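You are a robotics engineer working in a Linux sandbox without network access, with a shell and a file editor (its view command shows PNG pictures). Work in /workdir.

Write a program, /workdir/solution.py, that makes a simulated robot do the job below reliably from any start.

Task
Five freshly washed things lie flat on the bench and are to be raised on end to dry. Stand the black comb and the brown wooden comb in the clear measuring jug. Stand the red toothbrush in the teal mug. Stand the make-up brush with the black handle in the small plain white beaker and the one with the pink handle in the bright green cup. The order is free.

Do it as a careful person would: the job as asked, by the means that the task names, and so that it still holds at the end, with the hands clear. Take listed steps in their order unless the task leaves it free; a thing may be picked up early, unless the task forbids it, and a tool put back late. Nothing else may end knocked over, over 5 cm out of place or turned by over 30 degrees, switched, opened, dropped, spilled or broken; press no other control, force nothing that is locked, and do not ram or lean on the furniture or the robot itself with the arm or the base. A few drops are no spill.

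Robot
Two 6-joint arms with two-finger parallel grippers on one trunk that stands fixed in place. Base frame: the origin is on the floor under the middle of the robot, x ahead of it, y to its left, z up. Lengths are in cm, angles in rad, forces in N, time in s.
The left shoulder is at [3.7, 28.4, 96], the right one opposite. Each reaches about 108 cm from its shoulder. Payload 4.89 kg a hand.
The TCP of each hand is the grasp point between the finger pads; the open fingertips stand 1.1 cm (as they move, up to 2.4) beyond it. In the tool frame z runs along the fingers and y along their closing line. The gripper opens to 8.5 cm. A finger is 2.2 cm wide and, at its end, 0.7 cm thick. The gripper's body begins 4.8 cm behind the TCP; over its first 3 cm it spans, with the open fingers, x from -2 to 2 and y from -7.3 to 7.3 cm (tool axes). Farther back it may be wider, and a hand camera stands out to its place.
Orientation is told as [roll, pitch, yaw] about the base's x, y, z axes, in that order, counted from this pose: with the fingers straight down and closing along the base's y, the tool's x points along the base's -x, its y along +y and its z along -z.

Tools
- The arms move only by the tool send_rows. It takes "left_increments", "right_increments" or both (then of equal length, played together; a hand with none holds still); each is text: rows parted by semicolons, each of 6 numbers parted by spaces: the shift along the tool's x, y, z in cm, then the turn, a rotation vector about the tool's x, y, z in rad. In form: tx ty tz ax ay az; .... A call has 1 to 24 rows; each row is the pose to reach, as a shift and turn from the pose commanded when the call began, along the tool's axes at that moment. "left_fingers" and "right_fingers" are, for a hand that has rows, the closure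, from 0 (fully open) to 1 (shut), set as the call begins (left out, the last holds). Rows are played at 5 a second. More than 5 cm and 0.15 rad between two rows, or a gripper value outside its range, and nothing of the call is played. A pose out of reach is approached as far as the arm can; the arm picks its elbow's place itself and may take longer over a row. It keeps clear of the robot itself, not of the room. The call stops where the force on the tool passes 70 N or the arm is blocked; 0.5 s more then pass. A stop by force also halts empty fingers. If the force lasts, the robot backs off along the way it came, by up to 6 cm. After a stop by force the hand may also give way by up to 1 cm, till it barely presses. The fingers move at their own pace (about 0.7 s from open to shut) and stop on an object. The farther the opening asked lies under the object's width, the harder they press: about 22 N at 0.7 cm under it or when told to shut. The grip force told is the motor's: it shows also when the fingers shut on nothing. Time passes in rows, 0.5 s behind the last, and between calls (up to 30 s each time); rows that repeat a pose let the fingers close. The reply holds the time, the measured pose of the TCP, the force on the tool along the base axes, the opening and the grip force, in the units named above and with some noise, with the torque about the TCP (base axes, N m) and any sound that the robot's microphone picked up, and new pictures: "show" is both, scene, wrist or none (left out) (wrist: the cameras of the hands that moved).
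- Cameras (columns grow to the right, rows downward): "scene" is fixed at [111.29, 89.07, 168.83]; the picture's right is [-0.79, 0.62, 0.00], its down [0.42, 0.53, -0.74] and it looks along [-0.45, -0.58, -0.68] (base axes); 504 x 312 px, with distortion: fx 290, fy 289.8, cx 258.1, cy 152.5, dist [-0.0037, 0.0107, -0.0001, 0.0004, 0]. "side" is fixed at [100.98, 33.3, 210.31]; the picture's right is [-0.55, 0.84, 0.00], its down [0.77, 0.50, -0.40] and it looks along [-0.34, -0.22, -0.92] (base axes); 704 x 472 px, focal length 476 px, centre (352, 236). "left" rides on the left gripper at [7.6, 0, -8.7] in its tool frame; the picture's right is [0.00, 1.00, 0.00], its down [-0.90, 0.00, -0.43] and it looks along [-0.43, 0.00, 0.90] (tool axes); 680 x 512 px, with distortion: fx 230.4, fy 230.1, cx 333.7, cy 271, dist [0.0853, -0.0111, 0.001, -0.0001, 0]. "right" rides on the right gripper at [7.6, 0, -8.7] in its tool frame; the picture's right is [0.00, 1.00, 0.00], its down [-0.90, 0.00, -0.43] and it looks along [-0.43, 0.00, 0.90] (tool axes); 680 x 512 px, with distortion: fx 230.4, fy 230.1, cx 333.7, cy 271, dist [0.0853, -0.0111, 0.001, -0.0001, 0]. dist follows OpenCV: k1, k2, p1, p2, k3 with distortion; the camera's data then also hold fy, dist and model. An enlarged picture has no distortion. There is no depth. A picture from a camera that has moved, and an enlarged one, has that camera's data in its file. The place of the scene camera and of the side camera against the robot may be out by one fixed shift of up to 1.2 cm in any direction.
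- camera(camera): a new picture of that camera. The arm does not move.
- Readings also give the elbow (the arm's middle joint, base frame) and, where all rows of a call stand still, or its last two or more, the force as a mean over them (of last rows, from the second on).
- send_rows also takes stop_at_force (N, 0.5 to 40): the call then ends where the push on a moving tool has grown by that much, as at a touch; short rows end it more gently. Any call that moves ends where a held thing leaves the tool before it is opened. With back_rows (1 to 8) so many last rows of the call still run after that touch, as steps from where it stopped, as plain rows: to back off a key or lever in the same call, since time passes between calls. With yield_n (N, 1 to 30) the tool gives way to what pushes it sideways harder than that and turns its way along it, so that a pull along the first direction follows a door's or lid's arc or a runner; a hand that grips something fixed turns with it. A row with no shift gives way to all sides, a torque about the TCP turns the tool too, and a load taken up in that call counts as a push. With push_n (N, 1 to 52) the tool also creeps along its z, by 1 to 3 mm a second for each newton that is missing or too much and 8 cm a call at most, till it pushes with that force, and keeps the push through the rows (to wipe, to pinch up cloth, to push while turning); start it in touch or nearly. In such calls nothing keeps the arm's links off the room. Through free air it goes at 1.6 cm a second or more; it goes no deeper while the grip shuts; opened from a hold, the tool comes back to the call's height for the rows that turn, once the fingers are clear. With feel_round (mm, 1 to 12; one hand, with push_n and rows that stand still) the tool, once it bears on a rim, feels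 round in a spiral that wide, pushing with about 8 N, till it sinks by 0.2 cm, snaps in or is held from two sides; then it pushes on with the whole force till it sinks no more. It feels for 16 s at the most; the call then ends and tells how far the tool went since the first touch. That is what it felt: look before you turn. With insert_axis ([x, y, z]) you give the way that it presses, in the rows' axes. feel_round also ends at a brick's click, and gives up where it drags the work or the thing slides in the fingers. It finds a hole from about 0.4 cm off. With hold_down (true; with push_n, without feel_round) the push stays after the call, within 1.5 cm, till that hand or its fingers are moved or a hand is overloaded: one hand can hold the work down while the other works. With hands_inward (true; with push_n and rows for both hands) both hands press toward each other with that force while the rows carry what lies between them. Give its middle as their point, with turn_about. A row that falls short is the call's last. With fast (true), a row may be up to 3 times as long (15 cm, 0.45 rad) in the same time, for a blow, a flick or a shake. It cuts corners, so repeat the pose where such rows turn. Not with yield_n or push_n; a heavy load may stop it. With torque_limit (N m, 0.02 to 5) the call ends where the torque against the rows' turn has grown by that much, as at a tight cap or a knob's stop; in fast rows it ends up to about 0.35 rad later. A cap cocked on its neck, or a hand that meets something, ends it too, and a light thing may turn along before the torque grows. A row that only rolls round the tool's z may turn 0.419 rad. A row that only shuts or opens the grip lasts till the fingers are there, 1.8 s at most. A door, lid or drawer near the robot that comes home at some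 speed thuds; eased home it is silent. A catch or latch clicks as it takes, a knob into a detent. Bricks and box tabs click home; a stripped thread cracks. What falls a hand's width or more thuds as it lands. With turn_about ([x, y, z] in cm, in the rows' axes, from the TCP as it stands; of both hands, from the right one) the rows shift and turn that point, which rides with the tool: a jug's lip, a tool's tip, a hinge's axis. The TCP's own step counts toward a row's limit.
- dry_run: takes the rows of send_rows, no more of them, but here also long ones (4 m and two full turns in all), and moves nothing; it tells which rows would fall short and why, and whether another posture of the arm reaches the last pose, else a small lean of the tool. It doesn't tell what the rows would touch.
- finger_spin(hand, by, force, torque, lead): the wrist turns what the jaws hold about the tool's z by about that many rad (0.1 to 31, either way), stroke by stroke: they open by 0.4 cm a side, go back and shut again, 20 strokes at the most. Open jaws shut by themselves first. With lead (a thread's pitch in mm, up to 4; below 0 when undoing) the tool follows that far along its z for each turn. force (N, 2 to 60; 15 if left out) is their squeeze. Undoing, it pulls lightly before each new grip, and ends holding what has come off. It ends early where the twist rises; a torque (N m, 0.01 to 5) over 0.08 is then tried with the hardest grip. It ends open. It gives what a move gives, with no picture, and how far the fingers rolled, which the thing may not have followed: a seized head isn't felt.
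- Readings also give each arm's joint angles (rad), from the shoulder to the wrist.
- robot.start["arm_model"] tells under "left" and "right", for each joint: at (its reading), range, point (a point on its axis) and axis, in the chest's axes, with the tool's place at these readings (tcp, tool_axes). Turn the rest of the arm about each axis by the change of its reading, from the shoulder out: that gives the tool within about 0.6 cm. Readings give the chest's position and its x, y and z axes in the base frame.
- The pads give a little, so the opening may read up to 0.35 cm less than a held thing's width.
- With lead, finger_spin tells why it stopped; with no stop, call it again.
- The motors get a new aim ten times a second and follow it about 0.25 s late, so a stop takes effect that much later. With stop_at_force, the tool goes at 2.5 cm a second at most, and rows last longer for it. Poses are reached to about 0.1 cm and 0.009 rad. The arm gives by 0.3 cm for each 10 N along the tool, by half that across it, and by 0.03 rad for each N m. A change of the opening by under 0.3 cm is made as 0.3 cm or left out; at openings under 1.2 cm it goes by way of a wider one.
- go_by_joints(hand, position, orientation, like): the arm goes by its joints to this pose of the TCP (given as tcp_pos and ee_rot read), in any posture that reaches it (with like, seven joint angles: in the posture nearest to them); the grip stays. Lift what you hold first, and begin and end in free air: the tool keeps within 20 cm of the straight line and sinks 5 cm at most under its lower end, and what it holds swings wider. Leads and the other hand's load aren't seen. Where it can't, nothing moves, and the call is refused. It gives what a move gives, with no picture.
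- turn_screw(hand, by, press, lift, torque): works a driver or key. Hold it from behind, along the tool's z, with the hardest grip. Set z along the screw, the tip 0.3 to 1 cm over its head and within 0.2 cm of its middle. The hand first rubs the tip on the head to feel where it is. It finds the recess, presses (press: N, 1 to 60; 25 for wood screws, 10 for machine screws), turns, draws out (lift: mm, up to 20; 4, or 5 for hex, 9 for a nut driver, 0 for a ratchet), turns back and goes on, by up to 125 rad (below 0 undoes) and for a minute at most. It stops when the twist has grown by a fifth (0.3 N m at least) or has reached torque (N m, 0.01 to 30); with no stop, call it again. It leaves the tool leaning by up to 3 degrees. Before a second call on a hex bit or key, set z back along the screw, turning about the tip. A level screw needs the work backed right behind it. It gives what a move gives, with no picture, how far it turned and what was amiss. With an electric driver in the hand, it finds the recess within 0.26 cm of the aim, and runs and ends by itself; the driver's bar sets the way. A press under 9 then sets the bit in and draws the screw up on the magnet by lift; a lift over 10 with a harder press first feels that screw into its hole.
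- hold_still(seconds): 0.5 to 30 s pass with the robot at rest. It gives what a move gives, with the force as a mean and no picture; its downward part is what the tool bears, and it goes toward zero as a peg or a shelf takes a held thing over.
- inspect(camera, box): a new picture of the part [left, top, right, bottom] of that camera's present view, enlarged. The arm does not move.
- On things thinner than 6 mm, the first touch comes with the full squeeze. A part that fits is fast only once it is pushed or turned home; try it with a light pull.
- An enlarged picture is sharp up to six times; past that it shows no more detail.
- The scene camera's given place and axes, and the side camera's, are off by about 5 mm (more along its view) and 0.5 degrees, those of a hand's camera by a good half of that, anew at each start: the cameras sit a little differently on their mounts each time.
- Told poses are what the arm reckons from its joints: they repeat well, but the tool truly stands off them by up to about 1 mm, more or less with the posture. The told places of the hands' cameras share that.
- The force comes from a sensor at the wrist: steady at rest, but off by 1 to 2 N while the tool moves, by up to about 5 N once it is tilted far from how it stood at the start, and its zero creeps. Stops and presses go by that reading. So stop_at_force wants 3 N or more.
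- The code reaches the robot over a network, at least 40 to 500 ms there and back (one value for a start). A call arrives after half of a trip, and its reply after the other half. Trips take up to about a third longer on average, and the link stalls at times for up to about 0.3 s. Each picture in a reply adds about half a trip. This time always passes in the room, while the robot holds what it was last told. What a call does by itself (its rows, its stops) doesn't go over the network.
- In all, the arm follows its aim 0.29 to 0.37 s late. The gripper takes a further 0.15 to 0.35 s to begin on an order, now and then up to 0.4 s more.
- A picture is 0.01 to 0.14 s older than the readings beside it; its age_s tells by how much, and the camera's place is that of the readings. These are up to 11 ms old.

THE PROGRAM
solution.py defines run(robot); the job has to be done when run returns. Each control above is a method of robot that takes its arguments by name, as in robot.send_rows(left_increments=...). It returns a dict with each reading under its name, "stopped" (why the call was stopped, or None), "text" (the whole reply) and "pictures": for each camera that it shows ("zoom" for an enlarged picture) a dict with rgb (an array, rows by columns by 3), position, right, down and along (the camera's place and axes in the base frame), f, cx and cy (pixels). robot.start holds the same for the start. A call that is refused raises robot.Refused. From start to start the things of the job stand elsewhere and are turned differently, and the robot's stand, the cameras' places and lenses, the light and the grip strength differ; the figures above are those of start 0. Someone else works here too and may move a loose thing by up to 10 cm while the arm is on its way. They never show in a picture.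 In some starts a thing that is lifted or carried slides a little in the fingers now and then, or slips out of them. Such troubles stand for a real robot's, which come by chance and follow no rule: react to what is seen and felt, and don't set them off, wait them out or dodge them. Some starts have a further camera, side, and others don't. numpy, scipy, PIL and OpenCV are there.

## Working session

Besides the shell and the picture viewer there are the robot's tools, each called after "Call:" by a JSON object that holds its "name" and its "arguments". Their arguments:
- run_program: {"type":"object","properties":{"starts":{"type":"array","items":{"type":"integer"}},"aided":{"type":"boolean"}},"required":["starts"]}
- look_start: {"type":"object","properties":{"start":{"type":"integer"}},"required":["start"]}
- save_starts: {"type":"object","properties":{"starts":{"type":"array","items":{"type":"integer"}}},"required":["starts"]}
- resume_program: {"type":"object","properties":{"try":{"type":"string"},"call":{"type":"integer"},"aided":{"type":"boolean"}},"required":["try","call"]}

Start 0 reads:
time: 0.0
left_tcp_pos: [57.44, 19.89, 115.51]
left_ee_rot: [0.0, 0.0, 0.0]
left_ft_force: [0.0, 0.0, 0.0]
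left_ft_torque: [0.0, 0.0, 0.0]
left_grip_width: 8.5
left_grasp_force: 0.0
left_joint angles: [0.164, 0.122, 0.0, 1.41, 1.532, 1.571, 0.164]
left_elbow: [10.99, 40.51, 138.2]
right_tcp_pos: [52.65, -19.23, 117.05]
right_ee_rot: [0.0, 0.002, 0.0]
right_ft_force: [0.0, 0.0, 0.0]
right_ft_torque: [0.0, 0.0, 0.0]
right_grip_width: 8.5
right_grasp_force: 0.1
right_joint angles: [0.194, 0.026, 0.0, 1.473, 1.499, 1.571, 0.194]
right_elbow: [6.91, -41.1, 138.49]
chest position: [0.0, -0.0, 96.01]
chest axes: [[1.0, -0.0002, 0.0], [0.0002, 1.0, 0.0], [0.0, 0.0, 1.0]]
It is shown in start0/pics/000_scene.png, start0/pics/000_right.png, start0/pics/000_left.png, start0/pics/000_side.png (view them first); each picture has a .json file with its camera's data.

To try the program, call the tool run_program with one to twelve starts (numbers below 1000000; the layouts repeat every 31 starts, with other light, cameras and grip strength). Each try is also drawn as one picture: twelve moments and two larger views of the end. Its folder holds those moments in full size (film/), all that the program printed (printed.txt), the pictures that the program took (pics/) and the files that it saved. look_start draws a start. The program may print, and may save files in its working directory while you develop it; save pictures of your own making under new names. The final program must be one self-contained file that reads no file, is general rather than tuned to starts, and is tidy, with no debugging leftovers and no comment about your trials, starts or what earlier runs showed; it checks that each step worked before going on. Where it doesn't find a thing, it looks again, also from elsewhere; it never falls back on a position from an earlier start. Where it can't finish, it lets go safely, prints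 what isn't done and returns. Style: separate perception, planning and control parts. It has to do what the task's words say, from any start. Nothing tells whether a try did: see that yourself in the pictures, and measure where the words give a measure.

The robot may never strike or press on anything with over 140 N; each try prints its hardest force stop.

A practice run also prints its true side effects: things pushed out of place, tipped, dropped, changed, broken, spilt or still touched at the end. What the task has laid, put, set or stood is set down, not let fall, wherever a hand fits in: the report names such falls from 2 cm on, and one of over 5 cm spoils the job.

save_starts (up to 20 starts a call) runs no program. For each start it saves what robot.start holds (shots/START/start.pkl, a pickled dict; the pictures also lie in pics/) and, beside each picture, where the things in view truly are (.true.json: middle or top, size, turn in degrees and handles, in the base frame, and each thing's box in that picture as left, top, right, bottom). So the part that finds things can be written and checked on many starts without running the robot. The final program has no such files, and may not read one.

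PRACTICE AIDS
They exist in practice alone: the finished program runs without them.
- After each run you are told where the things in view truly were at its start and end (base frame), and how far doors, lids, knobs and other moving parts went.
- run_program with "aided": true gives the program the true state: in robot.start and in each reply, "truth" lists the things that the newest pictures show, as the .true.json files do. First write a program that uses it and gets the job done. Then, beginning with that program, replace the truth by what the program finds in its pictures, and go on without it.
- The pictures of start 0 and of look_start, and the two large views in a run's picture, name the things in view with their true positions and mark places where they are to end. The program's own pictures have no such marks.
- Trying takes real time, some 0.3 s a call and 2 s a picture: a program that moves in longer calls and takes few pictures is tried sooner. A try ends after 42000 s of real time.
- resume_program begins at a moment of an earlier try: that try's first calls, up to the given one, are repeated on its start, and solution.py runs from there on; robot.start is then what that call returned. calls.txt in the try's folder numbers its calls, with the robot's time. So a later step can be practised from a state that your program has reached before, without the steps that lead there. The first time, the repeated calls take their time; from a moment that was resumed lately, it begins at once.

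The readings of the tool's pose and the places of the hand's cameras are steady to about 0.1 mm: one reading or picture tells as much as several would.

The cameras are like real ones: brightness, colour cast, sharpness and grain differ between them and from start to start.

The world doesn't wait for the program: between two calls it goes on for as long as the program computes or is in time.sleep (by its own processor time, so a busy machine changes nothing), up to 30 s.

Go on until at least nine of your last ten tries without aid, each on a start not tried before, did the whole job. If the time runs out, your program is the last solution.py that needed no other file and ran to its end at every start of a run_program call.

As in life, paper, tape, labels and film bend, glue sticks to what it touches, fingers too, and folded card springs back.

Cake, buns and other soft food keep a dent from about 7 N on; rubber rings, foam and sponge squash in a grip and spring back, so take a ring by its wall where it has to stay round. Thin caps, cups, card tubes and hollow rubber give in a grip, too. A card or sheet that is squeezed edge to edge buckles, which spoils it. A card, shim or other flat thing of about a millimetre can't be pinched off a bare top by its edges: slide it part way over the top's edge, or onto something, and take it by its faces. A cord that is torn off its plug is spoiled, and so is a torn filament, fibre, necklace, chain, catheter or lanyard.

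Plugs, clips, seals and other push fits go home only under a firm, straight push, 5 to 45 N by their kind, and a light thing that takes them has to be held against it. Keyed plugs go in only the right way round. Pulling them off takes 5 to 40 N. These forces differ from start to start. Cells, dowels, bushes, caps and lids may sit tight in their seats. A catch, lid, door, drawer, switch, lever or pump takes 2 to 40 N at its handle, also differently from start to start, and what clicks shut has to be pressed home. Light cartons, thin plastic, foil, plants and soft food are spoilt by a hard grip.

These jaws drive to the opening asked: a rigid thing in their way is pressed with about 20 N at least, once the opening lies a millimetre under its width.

```bash
cd /workdir; ls -laR . | head -50; nproc; free -g; python3 -V; pip list 2>/dev/null | head -50
```

```text
.:
total 16
drwxr-xr-x  4 agent agent 4096 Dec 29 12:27 .
drwxr-xr-x 22 root  root  4096 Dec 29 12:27 ..
drwxr-xr-x  2 agent agent 4096 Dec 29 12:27 pics
drwxr-xr-x  3 agent agent 4096 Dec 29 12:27 start0

./pics:
total 8
drwxr-xr-x 2 agent agent 4096 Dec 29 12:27 .
drwxr-xr-x 4 agent agent 4096 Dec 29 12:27 ..

./start0:
total 12
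drwxr-xr-x 3 agent agent 4096 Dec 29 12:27 .
drwxr-xr-x 4 agent agent 4096 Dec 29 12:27 ..
drwxr-xr-x 2 agent agent 4096 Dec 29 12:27 pics

./start0/pics:
total 1860
drwxr-xr-x 2 agent agent   4096 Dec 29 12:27 .
drwxr-xr-x 3 agent agent   4096 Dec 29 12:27 ..
-rw-r--r-- 1 agent agent    268 Jan  1  1970 000_left.json
-rw-r--r-- 1 agent agent 488610 Jan  1  1970 000_left.png
-rw-r--r-- 1 agent agent    269 Jan  1  1970 000_right.json
-rw-r--r-- 1 agent agent 521496 Jan  1  1970 000_right.png
-rw-r--r-- 1 agent agent    276 Jan  1  1970 000_scene.json
-rw-r--r-- 1 agent agent 269474 Jan  1  1970 000_scene.png
-rw-r--r-- 1 agent agent    196 Jan  1  1970 000_side.json
-rw-r--r-- 1 agent agent 592969 Jan  1  1970 000_side.png
2
               total        used        free      shared  buff/cache   available
Mem:               3           0           3           0           0           3
Swap:              0           0           0
Python 3.13.15
```

View /workdir/start0/pics/000_scene.png

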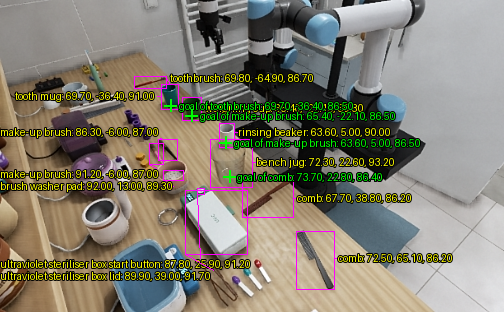

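View /workdir/start0/pics/000_side.png

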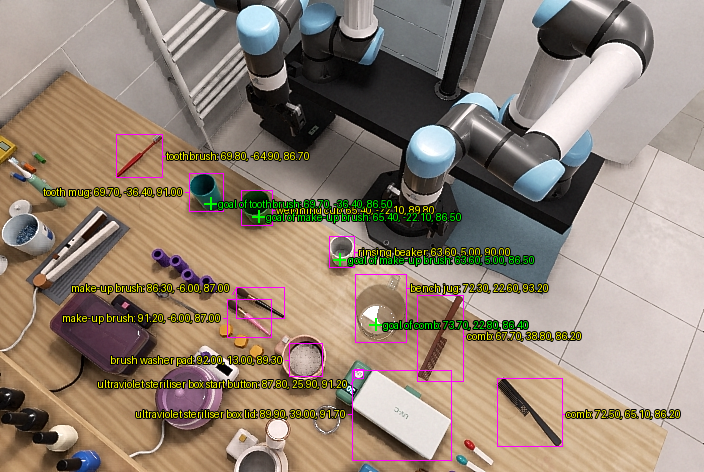

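View /workdir/start0/pics/000_left.png

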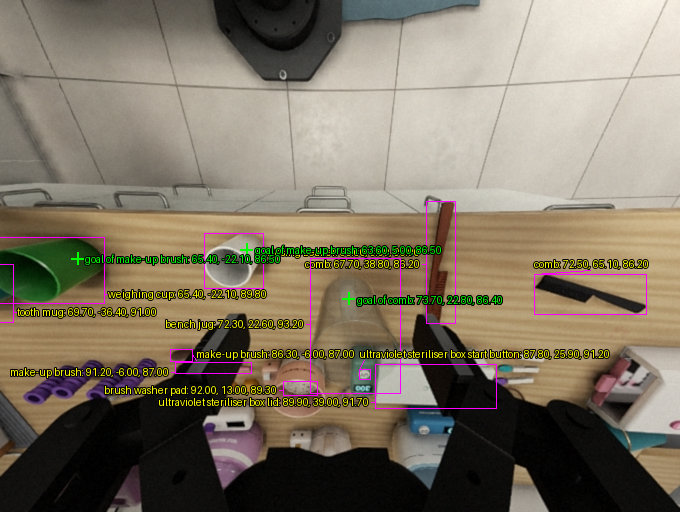

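View /workdir/start0/pics/000_right.png

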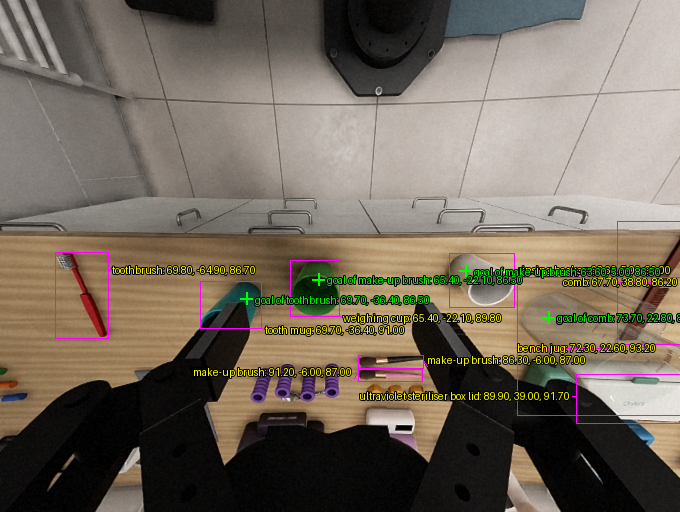

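Call:
{"name": "save_starts", "arguments": {"starts": [0,1,2,3,4,5,6,7,8,9,10,11,12,13,14,15,16,17,18,19]}}

```text
shots/0: start.pkl, pics/000_scene.true.json, pics/000_right.true.json, pics/000_left.true.json, pics/000_side.true.json
shots/1: start.pkl, pics/000_scene.true.json, pics/000_right.true.json, pics/000_left.true.json, pics/000_side.true.json
shots/2: start.pkl, pics/000_scene.true.json, pics/000_right.true.json, pics/000_left.true.json, pics/000_side.true.json
shots/3: start.pkl, pics/000_scene.true.json, pics/000_right.true.json, pics/000_left.true.json, pics/000_side.true.json
shots/4: start.pkl, pics/000_scene.true.json, pics/000_right.true.json, pics/000_left.true.json, pics/000_side.true.json
shots/5: start.pkl, pics/000_scene.true.json, pics/000_right.true.json, pics/000_left.true.json, pics/000_side.true.json
shots/6: start.pkl, pics/000_scene.true.json, pics/000_right.true.json, pics/000_left.true.json, pics/000_side.true.json
shots/7: start.pkl, pics/000_scene.true.json, pics/000_right.true.json, pics/000_left.true.json, pics/000_side.true.json
shots/8: start.pkl, pics/000_scene.true.json, pics/000_right.true.json, pics/000_left.true.json, pics/000_side.true.json
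shots/9: start.pkl, pics/000_scene.true.json, pics/000_right.true.json, pics/000_left.true.json, pics/000_side.true.json
shots/10: start.pkl, pics/000_scene.true.json, pics/000_right.true.json, pics/000_left.true.json, pics/000_side.true.json
shots/11: start.pkl, pics/000_scene.true.json, pics/000_right.true.json, pics/000_left.true.json, pics/000_side.true.json
shots/12: start.pkl, pics/000_scene.true.json, pics/000_right.true.json, pics/000_left.true.json, pics/000_side.true.json
shots/13: start.pkl, pics/000_scene.true.json, pics/000_right.true.json, pics/000_left.true.json, pics/000_side.true.json
shots/14: start.pkl, pics/000_scene.true.json, pics/000_right.true.json, pics/000_left.true.json, pics/000_side.true.json
shots/15: start.pkl, pics/000_scene.true.json, pics/000_right.true.json, pics/000_left.true.json, pics/000_side.true.json
shots/16: start.pkl, pics/000_scene.true.json, pics/000_right.true.json, pics/000_left.true.json, pics/000_side.true.json
shots/17: start.pkl, pics/000_scene.true.json, pics/000_right.true.json, pics/000_left.true.json, pics/000_side.true.json
shots/18: start.pkl, pics/000_scene.true.json, pics/000_right.true.json, pics/000_left.true.json, pics/000_side.true.json
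shots/19: start.pkl, pics/000_scene.true.json, pics/000_right.true.json, pics/000_left.true.json, pics/000_side.true.json
```

```bash
cd /workdir; cat start0/pics/*.json; python3 -c "
import numpy, scipy, cv2, PIL; print(numpy.__version__, scipy.__version__, cv2.__version__, PIL.__version__)"; python3 -c "import matplotlib; print(matplotlib.__version__)"; python3 -c "import sklearn"; python3 -c "import torch"; which gcc g++ cc; df -h /workdir
```

```text
{"position": [49.83, 19.93, 124.23], "right": [-0.0003, 1.0, 0.0005], "down": [0.9025, 0.0, 0.4307], "along": [0.4307, 0.0005, -0.9025], "f": 230.4, "cx": 333.7, "cy": 271.0, "fy": 230.1, "dist": [0.0853, -0.0111, 0.001, -0.0001, 0], "model": "radial", "age_s": 0.092}{"position": [45.02, -19.22, 125.7], "right": [0.0003, 1.0, 0.0001], "down": [0.9032, -0.0003, 0.4293], "along": [0.4293, -0.0, -0.9032], "f": 230.4, "cx": 333.7, "cy": 271.0, "fy": 230.1, "dist": [0.0853, -0.0111, 0.001, -0.0001, 0], "model": "radial", "age_s": 0.068}{"position": [111.29, 89.07, 168.83], "right": [-0.7875, 0.6163, 0.0], "down": [0.4161, 0.5317, -0.7377], "along": [-0.4547, -0.5809, -0.6751], "f": 290.0, "cx": 258.1, "cy": 152.5, "fy": 289.8, "dist": [-0.0037, 0.0107, -0.0001, 0.0004, 0], "model": "radial", "age_s": 0.072}{"position": [100.98, 33.3, 210.31], "right": [-0.5451, 0.8383, 0.0], "down": [0.7673, 0.4989, -0.4029], "along": [-0.3378, -0.2196, -0.9152], "f": 475.5, "cx": 352.0, "cy": 236.0, "age_s": 0.087}2.3.5 1.16.1 4.12.0 12.3.0
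Filesystem      Size  Used Avail Use% Mounted on
/dev/vda        252G  1.5G   80G   2% /Traceback (most recent call last):
  File "<string>", line 1, in <module>
    import matplotlib; print(matplotlib.__version__)
    ^^^^^^^^^^^^^^^^^
ModuleNotFoundError: No module named 'matplotlib'
Traceback (most recent call last):
  File "<string>", line 1, in <module>
    import sklearn
ModuleNotFoundError: No module named 'sklearn'
Traceback (most recent call last):
  File "<string>", line 1, in <module>
    import torch
ModuleNotFoundError: No module named 'torch'
which: no gcc in (/usr/local/sbin:/usr/local/bin:/usr/sbin:/usr/bin:/sbin:/bin)
which: no g++ in (/usr/local/sbin:/usr/local/bin:/usr/sbin:/usr/bin:/sbin:/bin)
which: no cc in (/usr/local/sbin:/usr/local/bin:/usr/sbin:/usr/bin:/sbin:/bin)
```

Call:
{"name": "save_starts", "arguments": {"starts": [20,21,22,23,24,25,26,27,28,29,30,31,32,33,34,35,36,37,38,39]}}

```text
shots/20: start.pkl, pics/000_scene.true.json, pics/000_right.true.json, pics/000_left.true.json, pics/000_side.true.json
shots/21: start.pkl, pics/000_scene.true.json, pics/000_right.true.json, pics/000_left.true.json, pics/000_side.true.json
shots/22: start.pkl, pics/000_scene.true.json, pics/000_right.true.json, pics/000_left.true.json, pics/000_side.true.json
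shots/23: start.pkl, pics/000_scene.true.json, pics/000_right.true.json, pics/000_left.true.json, pics/000_side.true.json
shots/24: start.pkl, pics/000_scene.true.json, pics/000_right.true.json, pics/000_left.true.json, pics/000_side.true.json
shots/25: start.pkl, pics/000_scene.true.json, pics/000_right.true.json, pics/000_left.true.json, pics/000_side.true.json
shots/26: start.pkl, pics/000_scene.true.json, pics/000_right.true.json, pics/000_left.true.json, pics/000_side.true.json
shots/27: start.pkl, pics/000_scene.true.json, pics/000_right.true.json, pics/000_left.true.json, pics/000_side.true.json
shots/28: start.pkl, pics/000_scene.true.json, pics/000_right.true.json, pics/000_left.true.json, pics/000_side.true.json
shots/29: start.pkl, pics/000_scene.true.json, pics/000_right.true.json, pics/000_left.true.json, pics/000_side.true.json
shots/30: start.pkl, pics/000_scene.true.json, pics/000_right.true.json, pics/000_left.true.json, pics/000_side.true.json
shots/31: start.pkl, pics/000_scene.true.json, pics/000_right.true.json, pics/000_left.true.json, pics/000_side.true.json
shots/32: start.pkl, pics/000_scene.true.json, pics/000_right.true.json, pics/000_left.true.json, pics/000_side.true.json
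shots/33: start.pkl, pics/000_scene.true.json, pics/000_right.true.json, pics/000_left.true.json, pics/000_side.true.json
shots/34: start.pkl, pics/000_scene.true.json, pics/000_right.true.json, pics/000_left.true.json, pics/000_side.true.json
shots/35: start.pkl, pics/000_scene.true.json, pics/000_right.true.json, pics/000_left.true.json, pics/000_side.true.json
shots/36: start.pkl, pics/000_scene.true.json, pics/000_right.true.json, pics/000_left.true.json, pics/000_side.true.json
shots/37: start.pkl, pics/000_scene.true.json, pics/000_right.true.json, pics/000_left.true.json, pics/000_side.true.json
shots/38: start.pkl, pics/000_scene.true.json, pics/000_right.true.json, pics/000_left.true.json, pics/000_side.true.json
shots/39: start.pkl, pics/000_scene.true.json, pics/000_right.true.json, pics/000_left.true.json, pics/000_side.true.json
```

```bash
cd /workdir; ls shots/0 shots/0/pics; cat shots/0/pics/000_side.true.json; echo; python3 -c "
import pickle
s=pickle.load(open('shots/0/start.pkl','rb'))
for k,v in s.items():
    if k=='pictures':
        for c,p in v.items(): print(c,{a:(b if a!='rgb' else b.shape) for a,b in p.items()})
    else: print(k,':',v)
"
```

```text
shots/0:
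pics
start.pkl

shots/0/pics:
000_left.json
000_left.png
000_left.true.json
000_right.json
000_right.png
000_right.true.json
000_scene.json
000_scene.png
000_scene.true.json
000_side.json
000_side.png
000_side.true.json
{"time_s": 0.0, "things": [{"name": "toothbrush", "centre": [69.8, -64.9, 86.7], "size": [18.0, 1.4, 1.5], "yaw": 176.0, "tilt": 0, "foot_top_z": [86.0, 87.5], "box": [116, 134, 162, 177]}, {"name": "tooth mug", "top": [69.7, -36.4, 86.5], "size": [4.0, 4.0], "yaw": -16.0}, {"name": "comb", "centre": [72.5, 65.1, 86.2], "size": [19.0, 2.8, 0.5], "yaw": 72.0, "tilt": 0, "foot_top_z": [86.0, 86.5], "box": [497, 378, 562, 446]}, {"name": "bench jug", "top": [73.7, 22.8, 86.4], "size": [7.2, 7.2], "yaw": -173.0}, {"name": "comb", "centre": [67.7, 38.8, 86.2], "size": [24.0, 2.8, 0.5], "yaw": -176.0, "tilt": 0, "foot_top_z": [86.0, 86.5], "box": [417, 295, 463, 381]}, {"name": "make-up brush", "centre": [86.3, -6.0, 87.0], "size": [14.8, 2.2, 2.2], "yaw": -86.0, "tilt": 9, "foot_top_z": [85.7, 88.4], "box": [236, 287, 284, 318]}, {"name": "rinse beaker", "top": [63.6, 5.0, 86.5], "size": [3.6, 3.6], "yaw": 62.0}, {"name": "make-up brush", "centre": [91.2, -6.0, 87.0], "size": [14.8, 2.2, 2.2], "yaw": -95.0, "tilt": 9, "foot_top_z": [85.7, 88.4], "box": [227, 299, 271, 337]}, {"name": "soda cup", "top": [65.4, -22.1, 86.5], "size": [4.6, 4.6], "yaw": 88.0}, {"name": "bench jug", "centre": [72.3, 22.6, 93.2], "size": [17.3, 12.0, 14.5], "yaw": -173.0, "tilt": 0, "foot_top_z": [86.0, 100.5], "handles": [[64.3, 21.6, 94.0]], "box": [355, 274, 406, 342]}, {"name": "rinsing beaker", "centre": [63.6, 5.0, 90.0], "size": [6.4, 6.2, 8.0], "yaw": 62.0, "tilt": 0, "foot_top_z": [86.0, 94.0], "box": [329, 236, 354, 267]}, {"name": "weighing cup", "centre": [65.4, -22.1, 89.8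], "size": [8.0, 7.8, 7.5], "yaw": 88.0, "tilt": 0, "foot_top_z": [86.0, 93.5], "box": [241, 190, 272, 225]}, {"name": "tooth mug", "centre": [69.7, -36.4, 91.0], "size": [7.2, 7.0, 10.0], "yaw": -16.0, "tilt": 0, "foot_top_z": [86.0, 96.0], "box": [189, 173, 223, 211]}, {"name": "ultraviolet steriliser box start button", "centre": [87.8, 25.9, 91.2], "handles": [[87.8, 25.9, 91.4]], "moves": "slides", "axis": [0.0, 0.0, -1.0], "now": -0.0, "shut_open": [0.0, 0.3], "box": [354, 369, 363, 378]}, {"name": "brush washer pad", "centre": [92.0, 13.0, 89.3], "moves": "turns", "axis": [0.0, 0.0, 1.0], "pivot": [92.0, 13.0, 89.3], "now": 0.0, "shut_open": [0.0, 360.0], "box": [289, 343, 322, 376]}, {"name": "ultraviolet steriliser box lid", "centre": [89.9, 39.0, 91.7], "handles": [[84.2, 39.0, 91.6]], "moves": "turns", "axis": [0.0, 1.0, 0.0], "pivot": [95.1, 39.0, 91.2], "now": -0.0, "shut_open": [0.0, 100.0], "box": [352, 370, 451, 460]}]}
stopped : None
text : time: 0.0
left_tcp_pos: [57.44, 19.89, 115.51]
left_ee_rot: [0.0, 0.0, 0.0]
left_ft_force: [0.0, 0.0, 0.0]
left_ft_torque: [0.0, 0.0, 0.0]
left_grip_width: 8.5
left_grasp_force: 0.0
left_joint angles: [0.164, 0.122, 0.0, 1.41, 1.532, 1.571, 0.164]
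left_elbow: [10.99, 40.51, 138.2]
right_tcp_pos: [52.65, -19.23, 117.05]
right_ee_rot: [0.0, 0.002, 0.0]
right_ft_force: [0.0, 0.0, 0.0]
right_ft_torque: [0.0, 0.0, 0.0]
right_grip_width: 8.5
right_grasp_force: 0.1
right_joint angles: [0.194, 0.026, 0.0, 1.473, 1.499, 1.571, 0.194]
right_elbow: [6.91, -41.1, 138.49]
chest position: [0.0, -0.0, 96.01]
chest axes: [[1.0, -0.0002, 0.0], [0.0002, 1.0, 0.0], [0.0, 0.0, 1.0]]
time : 0.0
left_tcp_pos : [57.44, 19.89, 115.51]
left_ee_rot : [0.0, 0.0, 0.0]
left_ft_force : [0.0, 0.0, 0.0]
left_ft_torque : [0.0, 0.0, 0.0]
left_grip_width : 8.5
left_grasp_force : 0.0
left_joint angles : [0.164, 0.122, 0.0, 1.41, 1.532, 1.571, 0.164]
left_elbow : [10.99, 40.51, 138.2]
right_tcp_pos : [52.65, -19.23, 117.05]
right_ee_rot : [0.0, 0.002, 0.0]
right_ft_force : [0.0, 0.0, 0.0]
right_ft_torque : [0.0, 0.0, 0.0]
right_grip_width : 8.5
right_grasp_force : 0.1
right_joint angles : [0.194, 0.026, 0.0, 1.473, 1.499, 1.571, 0.194]
right_elbow : [6.91, -41.1, 138.49]
chest position : [0.0, -0.0, 96.01]
chest axes : [[1.0, -0.0002, 0.0], [0.0002, 1.0, 0.0], [0.0, 0.0, 1.0]]
scene {'position': array([111.29,  89.07, 168.83]), 'right': array([-0.7875,  0.6163,  0.    ]), 'down': array([ 0.4161,  0.5317, -0.7377]), 'along': array([-0.4547, -0.5809, -0.6751]), 'f': 290.0, 'cx': 258.1, 'cy': 152.5, 'fy': 289.8, 'dist': array([-0.0037,  0.0107, -0.0001,  0.0004,  0.    ]), 'model': 'radial', 'age_s': 0.072, 'rgb': (312, 504, 3)}
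right {'position': array([ 45.02, -19.22, 125.7 ]), 'right': array([3.e-04, 1.e+00, 1.e-04]), 'down': array([ 9.032e-01, -3.000e-04,  4.293e-01]), 'along': array([ 0.4293, -0.    , -0.9032]), 'f': 230.4, 'cx': 333.7, 'cy': 271.0, 'fy': 230.1, 'dist': array([ 0.0853, -0.0111,  0.001 , -0.0001,  0.    ]), 'model': 'radial', 'age_s': 0.068, 'rgb': (512, 680, 3)}
left {'position': array([ 49.83,  19.93, 124.23]), 'right': array([-3.e-04,  1.e+00,  5.e-04]), 'down': array([0.9025, 0.    , 0.4307]), 'along': array([ 4.307e-01,  5.000e-04, -9.025e-01]), 'f': 230.4, 'cx': 333.7, 'cy': 271.0, 'fy': 230.1, 'dist': array([ 0.0853, -0.0111,  0.001 , -0.0001,  0.    ]), 'model': 'radial', 'age_s': 0.092, 'rgb': (512, 680, 3)}
side {'position': array([100.98,  33.3 , 210.31]), 'right': array([-0.5451,  0.8383,  0.    ]), 'down': array([ 0.7673,  0.4989, -0.4029]), 'along': array([-0.3378, -0.2196, -0.9152]), 'f': 475.5, 'cx': 352.0, 'cy': 236.0, 'age_s': 0.087, 'rgb': (472, 704, 3)}
arm_model : {'left': {'at': [0.16371, 0.12217, 0.0, 1.41005, 1.53222, 1.5708, 0.16389], 'range': [[-2.96706, 2.96706], [-1.65806, 1.95477], [0.0, 0.0], [0.03491, 2.86234], [-1.15192, 4.76475], [-2.96706, 2.96706], [-3.05433, 3.05433]], 'point': [[6.0, 42.0, 0.0], [3.75, 28.38, 0.0], [3.75, 28.38, 0.0], [10.99, 40.47, 42.18], [49.64, 34.08, 43.7], [47.57, 21.55, 43.7], [57.44, 19.92, 33.7]], 'axis': [[0.0, 0.0, -1.0], [0.163, 0.9866, 0.0], [0.0, 0.0, 0.0], [0.163, 0.9866, 0.0], [-0.163, -0.9866, 0.0], [0.9866, -0.163, 0.0001], [-0.0001, 0.0001, 1.0]], 'slides': [False, False, False, False, False, False, False], 'tcp': [57.44, 19.92, 19.5], 'tool_axes': [[-1.0, -0.0002, -0.0001], [-0.0002, 1.0, -0.0001], [0.0001, -0.0001, -1.0]]}, 'right': {'at': [0.19356, 0.02618, 0.0, 1.47376, 1.49854, 1.5708, 0.19373], 'range':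 [[-2.96706, 2.96706], [-1.65806, 1.95477], [0.0, 0.0], [0.03491, 2.86234], [-1.15192, 4.76475], [-2.96706, 2.96706], [-3.05433, 3.05433]], 'point': [[6.0, -42.0, 0.0], [3.35, -28.46, 0.0], [3.35, -28.46, 0.0], [6.96, -41.1, 42.49], [45.33, -33.58, 45.26], [42.89, -21.12, 45.26], [52.69, -19.2, 35.24]], 'axis': [[0.0, 0.0, 1.0], [-0.1923, 0.9813, 0.0], [0.0, 0.0, 0.0], [-0.1923, 0.9813, 0.0], [0.1923, -0.9813, 0.0], [-0.9813, -0.1923, 0.0015], [-0.0015, -0.0002, -1.0]], 'slides': [False, False, False, False, False, False, False], 'tcp': [52.66, -19.2, 21.04], 'tool_axes': [[-1.0, 0.0002, 0.0015], [0.0002, 1.0, -0.0002], [-0.0015, -0.0002, -1.0]]}}
```

```bash
cd /workdir; cat > tab.py <<'E'
import json,glob,pickle,numpy as np
for s in range(40):
    th={}
    for f in sorted(glob.glob(f'shots/{s}/pics/*.true.json')):
        for t in json.load(open(f))['things']:
            if 'centre' in t and 'size' in t:
                th[(t['name'],tuple(t['centre']))]=t
    st=pickle.load(open(f'shots/{s}/start.pkl','rb'))
    print('==',s,list(st['pictures']),st['left_tcp_pos'],st['right_tcp_pos'],st['chest position'],'scene',st['pictures']['scene']['position'],st['pictures']['scene']['rgb'].shape,'side',st['pictures'].get('side',{}).get('position'))
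    for k,t in sorted(th.items()):
        print('   ',t['name'][:16].ljust(16),t['centre'],t['size'],t['yaw'],t['tilt'],t['foot_top_z'])
E
python3 tab.py | head -150
```

```text
== 0 ['scene', 'right', 'left', 'side'] [57.44, 19.89, 115.51] [52.65, -19.23, 117.05] [0.0, -0.0, 96.01] scene [111.29  89.07 168.83] (312, 504, 3) side [100.98  33.3  210.31]
    bench jug        [72.3, 22.6, 93.2] [17.3, 12.0, 14.5] -173.0 0 [86.0, 100.5]
    comb             [67.7, 38.8, 86.2] [24.0, 2.8, 0.5] -176.0 0 [86.0, 86.5]
    comb             [72.5, 65.1, 86.2] [19.0, 2.8, 0.5] 72.0 0 [86.0, 86.5]
    make-up brush    [86.3, -6.0, 87.0] [14.8, 2.2, 2.2] -86.0 9 [85.7, 88.4]
    make-up brush    [91.2, -6.0, 87.0] [14.8, 2.2, 2.2] -95.0 9 [85.7, 88.4]
    rinsing beaker   [63.6, 5.0, 90.0] [6.4, 6.2, 8.0] 62.0 0 [86.0, 94.0]
    tooth mug        [69.7, -36.4, 91.0] [7.2, 7.0, 10.0] -16.0 0 [86.0, 96.0]
    toothbrush       [69.8, -64.9, 86.7] [18.0, 1.4, 1.5] 176.0 0 [86.0, 87.5]
    weighing cup     [65.4, -22.1, 89.8] [8.0, 7.8, 7.5] 88.0 0 [86.0, 93.5]
== 1 ['scene', 'right', 'left', 'side'] [53.98, 15.12, 117.63] [52.32, -20.16, 113.3] [-0.01, -0.0, 95.99] scene [ 90.22 -66.95 184.17] (312, 504, 3) side [106.15   4.47 203.91]
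    bench jug        [70.3, 16.4, 93.2] [17.3, 12.0, 14.5] 163.0 0 [86.0, 100.5]
    comb             [69.0, 41.0, 86.2] [24.0, 2.8, 0.5] -60.0 0 [86.0, 86.5]
    comb             [83.9, 49.8, 86.2] [19.0, 2.8, 0.5] -92.0 0 [86.0, 86.5]
    make-up brush    [91.3, -11.0, 87.0] [14.8, 2.2, 2.2] -86.0 9 [85.7, 88.4]
    make-up brush    [96.2, -11.0, 87.0] [14.8, 2.2, 2.2] -95.0 9 [85.7, 88.4]
    rinsing beaker   [78.6, -4.4, 90.0] [6.4, 6.2, 8.0] -144.0 0 [86.0, 94.0]
    tooth mug        [85.1, -31.5, 91.0] [7.2, 7.0, 10.0] -30.0 0 [86.0, 96.0]
    toothbrush       [83.5, -50.8, 86.7] [18.0, 1.4, 1.5] 64.0 0 [86.0, 87.5]
    weighing cup     [71.2, -29.2, 89.8] [8.0, 7.8, 7.5] -101.0 0 [86.0, 93.5]
== 2 ['scene', 'right', 'left', 'side'] [53.07, 18.06, 115.09] [50.55, -24.08, 108.77] [-0.02, 0.0, 96.0] scene [ 90.49 -74.65 183.52] (312, 504, 3) side [ 85.15 -15.77 213.37]
    bench jug        [68.7, 16.6, 93.2] [17.3, 12.0, 14.5] 5.0 0 [86.0, 100.5]
    comb             [66.1, 57.1, 86.2] [24.0, 2.8, 0.5] 109.0 0 [86.0, 86.5]
    comb             [79.6, 39.4, 86.2] [19.0, 2.8, 0.5] 72.0 0 [86.0, 86.5]
    heated roller    [90.0, -24.5, 89.0] [3.2, 3.2, 6.1] -90.0 0 [86.0, 92.1]
    make-up brush    [86.3, -11.0, 87.0] [14.8, 2.2, 2.2] -86.0 9 [85.7, 88.4]
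    make-up brush    [91.2, -11.0, 87.0] [14.8, 2.2, 2.2] -95.0 9 [85.7, 88.4]
    rinsing beaker   [75.3, -2.6, 90.0] [6.4, 6.2, 8.0] -163.0 0 [86.0, 94.0]
    tooth mug        [70.7, -42.3, 91.0] [7.2, 7.0, 10.0] 77.0 0 [86.0, 96.0]
    toothbrush       [72.5, -57.1, 86.7] [18.0, 1.4, 1.5] -81.0 0 [86.0, 87.5]
    weighing cup     [74.1, -12.9, 89.8] [8.0, 7.8, 7.5] -4.0 0 [86.0, 93.5]
== 3 ['scene', 'right', 'left', 'side'] [53.42, 17.12, 116.64] [51.31, -22.54, 114.25] [-0.01, 0.0, 96.02] scene [ 95.92  80.46 175.71] (312, 504, 3) side [ 76.05  -7.25 213.09]
    bench jug        [59.6, 15.2, 93.2] [17.3, 12.0, 14.5] 174.0 0 [86.0, 100.5]
    comb             [59.5, 37.3, 86.2] [24.0, 2.8, 0.5] -121.0 0 [86.0, 86.5]
    comb             [70.6, 57.3, 86.2] [19.0, 2.8, 0.5] 88.0 0 [86.0, 86.5]
    heated roller    [85.0, -24.5, 89.0] [3.2, 3.2, 6.1] -90.0 0 [86.0, 92.1]
    heated roller    [86.2, -29.7, 89.0] [3.2, 3.2, 6.1] -90.0 0 [86.0, 92.1]
    make-up brush    [81.3, -11.0, 87.0] [14.8, 2.2, 2.2] -86.0 9 [85.7, 88.4]
    make-up brush    [86.2, -11.0, 87.0] [14.8, 2.2, 2.2] -95.0 9 [85.7, 88.4]
    rinsing beaker   [56.7, -1.3, 90.0] [6.4, 6.2, 8.0] -166.0 0 [86.0, 94.0]
    tooth mug        [76.7, -39.5, 91.0] [7.2, 7.0, 10.0] -24.0 0 [86.0, 96.0]
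    toothbrush       [71.7, -58.2, 86.7] [18.0, 1.4, 1.5] -174.0 0 [86.0, 87.5]
    weighing cup     [73.7, -21.6, 89.8] [8.0, 7.8, 7.5] 88.0 0 [86.0, 93.5]
== 4 ['scene', 'right', 'left', 'side'] [53.0, 18.21, 110.84] [50.27, -24.81, 118.12] [0.0, -0.0, 96.0] scene [110.1   57.99 178.49] (312, 504, 3) side [ 65.32  12.81 208.35]
    bench jug        [67.3, 13.1, 93.2] [17.3, 12.0, 14.5] 95.0 0 [86.0, 100.5]
    comb             [61.8, 46.2, 86.2] [24.0, 2.8, 0.5] -107.0 0 [86.0, 86.5]
    comb             [75.0, 45.0, 86.2] [19.0, 2.8, 0.5] -90.0 0 [86.0, 86.5]
    make-up brush    [86.3, -6.0, 87.0] [14.8, 2.2, 2.2] -86.0 9 [85.7, 88.4]
    make-up brush    [91.2, -6.0, 87.0] [14.8, 2.2, 2.2] -95.0 9 [85.7, 88.4]
    rinsing beaker   [77.0, -11.6, 90.0] [6.4, 6.2, 8.0] 81.0 0 [86.0, 94.0]
    tooth mug        [75.1, -25.5, 91.0] [7.2, 7.0, 10.0] 16.0 0 [86.0, 96.0]
    toothbrush       [72.2, -53.6, 86.7] [18.0, 1.4, 1.5] -73.0 0 [86.0, 87.5]
    weighing cup     [63.4, -8.2, 89.8] [8.0, 7.8, 7.5] 150.0 0 [86.0, 93.5]
== 5 ['scene', 'right', 'left', 'side'] [58.8, 24.54, 109.97] [60.66, -38.73, 109.18] [-0.01, 0.01, 95.98] scene [120.78  93.64 190.35] (312, 504, 3) side [ 81.05  10.47 208.73]
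    bench jug        [69.2, 13.3, 93.2] [17.3, 12.0, 14.5] -15.0 0 [86.0, 100.5]
    comb             [69.2, 28.8, 86.2] [24.0, 2.8, 0.5] 161.0 0 [86.0, 86.5]
    comb             [75.1, 48.0, 86.2] [19.0, 2.8, 0.5] 61.0 0 [86.0, 86.5]
    heated roller    [90.0, -39.9, 89.0] [3.2, 3.2, 6.1] -90.0 0 [86.0, 92.1]
    make-up brush    [86.3, -16.0, 87.0] [14.8, 2.2, 2.2] -86.0 9 [85.7, 88.4]
    make-up brush    [91.2, -16.0, 87.0] [14.8, 2.2, 2.2] -95.0 9 [85.7, 88.4]
    rinsing beaker   [62.1, -3.5, 90.0] [6.4, 6.2, 8.0] 65.0 0 [86.0, 94.0]
    tooth mug        [62.0, -35.0, 91.0] [7.2, 7.0, 10.0] 154.0 0 [86.0, 96.0]
    toothbrush       [69.5, -59.1, 86.7] [18.0, 1.4, 1.5] -58.0 0 [86.0, 87.5]
    weighing cup     [64.8, -18.2, 89.8] [8.0, 7.8, 7.5] -35.0 0 [86.0, 93.5]
== 6 ['scene', 'right', 'left', 'side'] [52.56, 19.46, 111.7] [53.01, -18.15, 108.96] [-0.01, -0.01, 96.01] scene [117.61 -29.81 182.08] (312, 504, 3) side [ 81.05  23.83 205.04]
    bench jug        [70.0, 16.8, 93.2] [17.3, 12.0, 14.5] -98.0 0 [86.0, 100.5]
    comb             [67.9, 43.9, 86.2] [24.0, 2.8, 0.5] -86.0 0 [86.0, 86.5]
    comb             [72.3, 64.3, 86.2] [19.0, 2.8, 0.5] -149.0 0 [86.0, 86.5]
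    heated roller    [90.0, -19.5, 89.0] [3.2, 3.2, 6.1] -90.0 0 [86.0, 92.1]
    heated roller    [91.2, -24.7, 89.0] [3.2, 3.2, 6.1] -90.0 0 [86.0, 92.1]
    make-up brush    [86.3, -6.0, 87.0] [14.8, 2.2, 2.2] -86.0 9 [85.7, 88.4]
    make-up brush    [91.2, -6.0, 87.0] [14.8, 2.2, 2.2] -95.0 9 [85.7, 88.4]
    rinsing beaker   [77.6, 1.0, 90.0] [6.4, 6.2, 8.0] -178.0 0 [86.0, 94.0]
    tooth mug        [71.4, -32.9, 91.0] [7.2, 7.0, 10.0] -53.0 0 [86.0, 96.0]
    toothbrush       [60.9, -37.3, 86.7] [18.0, 1.4, 1.5] 84.0 0 [86.0, 87.5]
    weighing cup     [73.6, -11.9, 89.8] [8.0, 7.8, 7.5] 69.0 0 [86.0, 93.5]
== 7 ['scene', 'right', 'left', 'side'] [51.92, 21.12, 111.5] [51.92, -21.24, 117.72] [0.01, 0.0, 96.0] scene [ 80.04  99.48 165.19] (312, 504, 3) side [104.64   8.69 210.64]
    bench jug        [69.5, 39.0, 93.2] [17.3, 12.0, 14.5] 65.0 0 [86.0, 100.5]
    comb             [55.7, 32.0, 86.2] [24.0, 2.8, 0.5] -85.0 0 [86.0, 86.5]
    comb             [63.3, 65.3, 86.2] [19.0, 2.8, 0.5] -137.0 0 [86.0, 86.5]
    make-up brush    [81.3, -6.0, 87.0] [14.8, 2.2, 2.2] -86.0 9 [85.7, 88.4]
    make-up brush    [86.2, -6.0, 87.0] [14.8, 2.2, 2.2] -95.0 9 [85.7, 88.4]
    rinsing beaker   [62.8, 10.8, 90.0] [6.4, 6.2, 8.0] -95.0 0 [86.0, 94.0]
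    tooth mug        [61.2, -25.3, 91.0] [7.2, 7.0, 10.0] -117.0 0 [86.0, 96.0]
    toothbrush       [67.4, -61.3, 86.7] [18.0, 1.4, 1.5] 140.0 0 [86.0, 87.5]
    weighing cup     [63.4, -8.1, 89.8] [8.0, 7.8, 7.5] -53.0 0 [86.0, 93.5]
== 8 ['scene', 'right', 'left', 'side'] [56.93, 27.55, 113.94] [51.81, -21.42, 111.36] [-0.01, 0.0, 96.0] scene [ 68.24 -96.44 211.64] (312, 504, 3) side [102.47   3.58 204.1 ]
    bench jug        [72.0, 4.8, 93.2] [17.3, 12.0, 14.5] 97.0 0 [86.0, 100.5]
    comb             [61.2, 45.6, 86.2] [24.0, 2.8, 0.5] 94.0 0 [86.0, 86.5]
    comb             [74.4, 49.2, 86.2] [19.0, 2.8, 0.5] -104.0 0 [86.0, 86.5]
    make-up brush    [86.3, -6.0, 87.0] [14.8, 2.2, 2.2] -86.0 9 [85.7, 88.4]
    make-up brush    [91.2, -6.0, 87.0] [14.8, 2.2, 2.2] -95.0 9 [85.7, 88.4]
    rinsing beaker   [62.8, 20.8, 90.0] [6.4, 6.2, 8.0] 4.0 0 [86.0, 94.0]
    tooth mug        [80.6, -23.3, 91.0] [7.2, 7.0, 10.0] -146.0 0 [86.0, 96.0]
    toothbrush       [72.6, -56.3, 86.7] [18.0, 1.4, 1.5] 105.0 0 [86.0, 87.5]
    ultraviolet ster [90.0, 36.6, 88.5] [26.2, 10.0, 5.0] -90.0 0 [86.0, 91.0]
    weighing cup     [67.6, -13.2, 89.8] [8.0, 7.8, 7.5] -36.0 0 [86.0, 93.5]
== 9 ['scene', 'right', 'left', 'side'] [53.62, 16.38, 113.01] [49.35, -26.63, 115.19] [0.01, -0.0, 96.0] scene [ 55.65  71.12 182.61] (312, 504, 3) side [ 79.14  -1.23 215.76]
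    bench jug        [79.7, 16.6, 93.2] [17.3, 12.0, 14.5] -94.0 0 [86.0, 100.5]
    comb             [72.3, 48.2, 86.2] [24.0, 2.8, 0.5] -106.0 0 [86.0, 86.5]
    comb             [80.0, 40.0, 86.2] [19.0, 2.8, 0.5] -90.0 0 [86.0, 86.5]
    make-up brush    [91.3, -11.0, 87.0] [14.8, 2.2, 2.2] -86.0 9 [85.7, 88.4]
    make-up brush    [96.2, -11.0, 87.0] [14.8, 2.2, 2.2] -95.0 9 [85.7, 88.4]
    rinsing beaker   [73.0, -4.8, 90.0] [6.4, 6.2, 8.0] 128.0 0 [86.0, 94.0]
    toothbrush       [72.3, -66.2, 86.7] [18.0, 1.4, 1.5] 106.0 0 [86.0, 87.5]
    weighing cup     [84.0, -16.7, 89.8] [8.0, 7.8, 7.5] 4.0 0 [86.0, 93.5]
== 10 ['scene', 'right', 'left', 'side'] [64.4, 40.8, 110.77] [59.5, -21.91, 110.72] [0.01, 0.01, 96.01] scene [114.2   38.63 185.22] (312, 504, 3) side [113.7   -6.16 231.33]
    comb             [56.4, 48.4, 86.2] [24.0, 2.8, 0.5] -87.0 0 [86.0, 86.5]
    comb             [66.4, 51.7, 86.2] [19.0, 2.8, 0.5] 85.0 0 [86.0, 86.5]
    heated roller    [85.0, -19.5, 89.0] [3.2, 3.2, 6.1] -90.0 0 [86.0, 92.1]
    make-up brush    [81.3, -6.0, 87.0] [14.8, 2.2, 2.2] -86.0 9 [85.7, 88.4]
    make-up brush    [86.2, -6.0, 87.0] [14.8, 2.2, 2.2] -95.0 9 [85.7, 88.4]
    rinsing beaker   [55.8, 20.8, 90.0] [6.4, 6.2, 8.0] 107.0 0 [86.0, 94.0]
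    tooth mug        [57.1, -25.9, 91.0] [7.2, 7.0, 10.0] -14.0 0 [86.0, 96.0]
    toothbrush       [69.7, -45.2, 86.7] [18.0, 1.4, 1.5] -119.0 0 [86.0, 87.5]
    ultraviolet ster [85.0, 36.6, 88.5] [26.2, 10.0, 5.0] -90.0 0 [86.0, 91.0]
    weighing cup     [68.0, -6.6, 89.8] [8.0, 7.8, 7.5] -156.0 0 [86.0, 93.5]
== 11 ['scene', 'right', 'left', 'side'] [52.67, 19.16, 108.71] [58.22, -20.76, 113.09] [-0.01, -0.02, 96.01] scene [ 73.52  91.74 167.17] (312, 504, 3) side [ 97.21  28.12 203.67]
    bench jug        [64.7, 15.1, 93.2] [17.3, 12.0, 14.5] 19.0 0 [86.0, 100.5]
    comb             [63.6, 33.6, 86.2] [24.0, 2.8, 0.5] 16.0 0 [86.0, 86.5]
    comb             [70.5, 56.8, 86.2] [19.0, 2.8, 0.5] 106.0 0 [86.0, 86.5]
    heated roller    [85.0, -24.5, 89.0] [3.2, 3.2, 6.1] -90.0 0 [86.0, 92.1]
    heated roller    [86.2, -29.7, 89.0] [3.2, 3.2, 6.1] -90.0 0 [86.0, 92.1]
    make-up brush    [81.3, -11.0, 87.0] [14.8, 2.2, 2.2] -86.0 9 [85.7, 88.4]
    make-up brush    [86.2, -11.0, 87.0] [14.8, 2.2, 2.2] -95.0 9 [85.7, 88.4]
    rinsing beaker   [72.0, 0.4, 90.0] [6.4, 6.2, 8.0] 99.0 0 [86.0, 94.0]
    tooth mug        [65.3, -34.4, 91.0] [7.2, 7.0, 10.0] 163.0 0 [86.0, 96.0]
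    toothbrush       [68.4, -55.1, 86.7] [18.0, 1.4, 1.5] -15.0 0 [86.0, 87.5]
    weighing cup     [64.3, -13.3, 89.8] [8.0, 7.8, 7.5] -72.0 0 [86.0, 93.5]
== 12 ['scene', 'right', 'left', 'side'] [53.6, 16.32, 113.54] [62.89, -39.99, 108.18] [-0.0, 0.0, 95.99] scene [ 94.01 -70.77 183.9 ] (312, 504, 3) side [ 93.65   7.19 202.82]
    bench jug        [59.9, -3.9, 93.2] [17.3, 12.0, 14.5] 95.0 0 [86.0, 100.5]
    comb             [57.1, 27.7, 86.2] [24.0, 2.8, 0.5] -84.0 0 [86.0, 86.5]
    comb             [71.5, 40.0, 86.2] [19.0, 2.8, 0.5] -104.0 0 [86.0, 86.5]
    heated roller    [85.0, -39.9, 89.0] [3.2, 3.2, 6.1] -90.0 0 [86.0, 92.1]
    heated roller    [85.0, -29.5, 89.0] [3.2, 3.2, 6.1] -90.0 0 [86.0, 92.1]
    heated roller    [86.2, -45.1, 89.0] [3.2, 3.2, 6.1] -90.0 0 [86.0, 92.1]
    heated roller    [86.2, -34.7, 89.0] [3.2, 3.2, 6.1] -90.0 0 [86.0, 92.1]
    make-up brush    [81.3, -16.0, 87.0] [14.8, 2.2, 2.2] -86.0 9 [85.7, 88.4]
    make-up brush    [86.2, -16.0, 87.0] [14.8, 2.2, 2.2] -95.0 9 [85.7, 88.4]
    tooth mug        [59.1, -45.5, 91.0] [7.2, 7.0, 10.0] -145.0 0 [86.0, 96.0]
    toothbrush       [71.1, -60.9, 86.7] [18.0, 1.4, 1.5] -68.0 0 [86.0, 87.5]
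    weighing cup     [66.6, -23.8, 89.8] [8.0, 7.8, 7.5] 148.0 0 [86.0, 93.5]
== 13 ['scene', 'right', 'left', 'side'] [54.08, 14.74, 111.08] [60.98, -34.86, 113.44] [0.01, -0.03, 96.0] scene [ 33.61  76.53 214.48] (312, 504, 3) side [ 91.65 -23.03 206.81]
    bench jug        [80.3, 14.4, 93.2] [17.3, 12.0, 14.5] -96.0 0 [86.0, 100.5]
    comb             [68.4, 13.6, 86.2] [24.0, 2.8, 0.5] 95.0 0 [86.0, 86.5]
    comb             [77.3, 49.1, 86.2] [19.0, 2.8, 0.5] -31.0 0 [86.0, 86.5]
    heated roller    [95.0, -39.9, 89.0] [3.2, 3.2, 6.1] -90.0 0 [86.0, 92.1]
    heated roller    [95.0, -29.5, 89.0] [3.2, 3.2, 6.1] -90.0 0 [86.0, 92.1]
    heated roller    [96.2, -34.7, 89.0] [3.2, 3.2, 6.1] -90.0 0 [86.0, 92.1]
    make-up brush    [91.3, -16.0, 87.0] [14.8, 2.2, 2.2] -86.0 9 [85.7, 88.4]Traceback (most recent call last):
  File "/workdir/tab.py", line 11, in <module>
    print('   ',t['name'][:16].ljust(16),t['centre'],t['size'],t['yaw'],t['tilt'],t['foot_top_z'])
    ~~~~~^^^^^^^^^^^^^^^^^^^^^^^^^^^^^^^^^^^^^^^^^^^^^^^^^^^^^^^^^^^^^^^^^^^^^^^^^^^^^^^^^^^^^^^^^
BrokenPipeError: [Errno 32] Broken pipe
```

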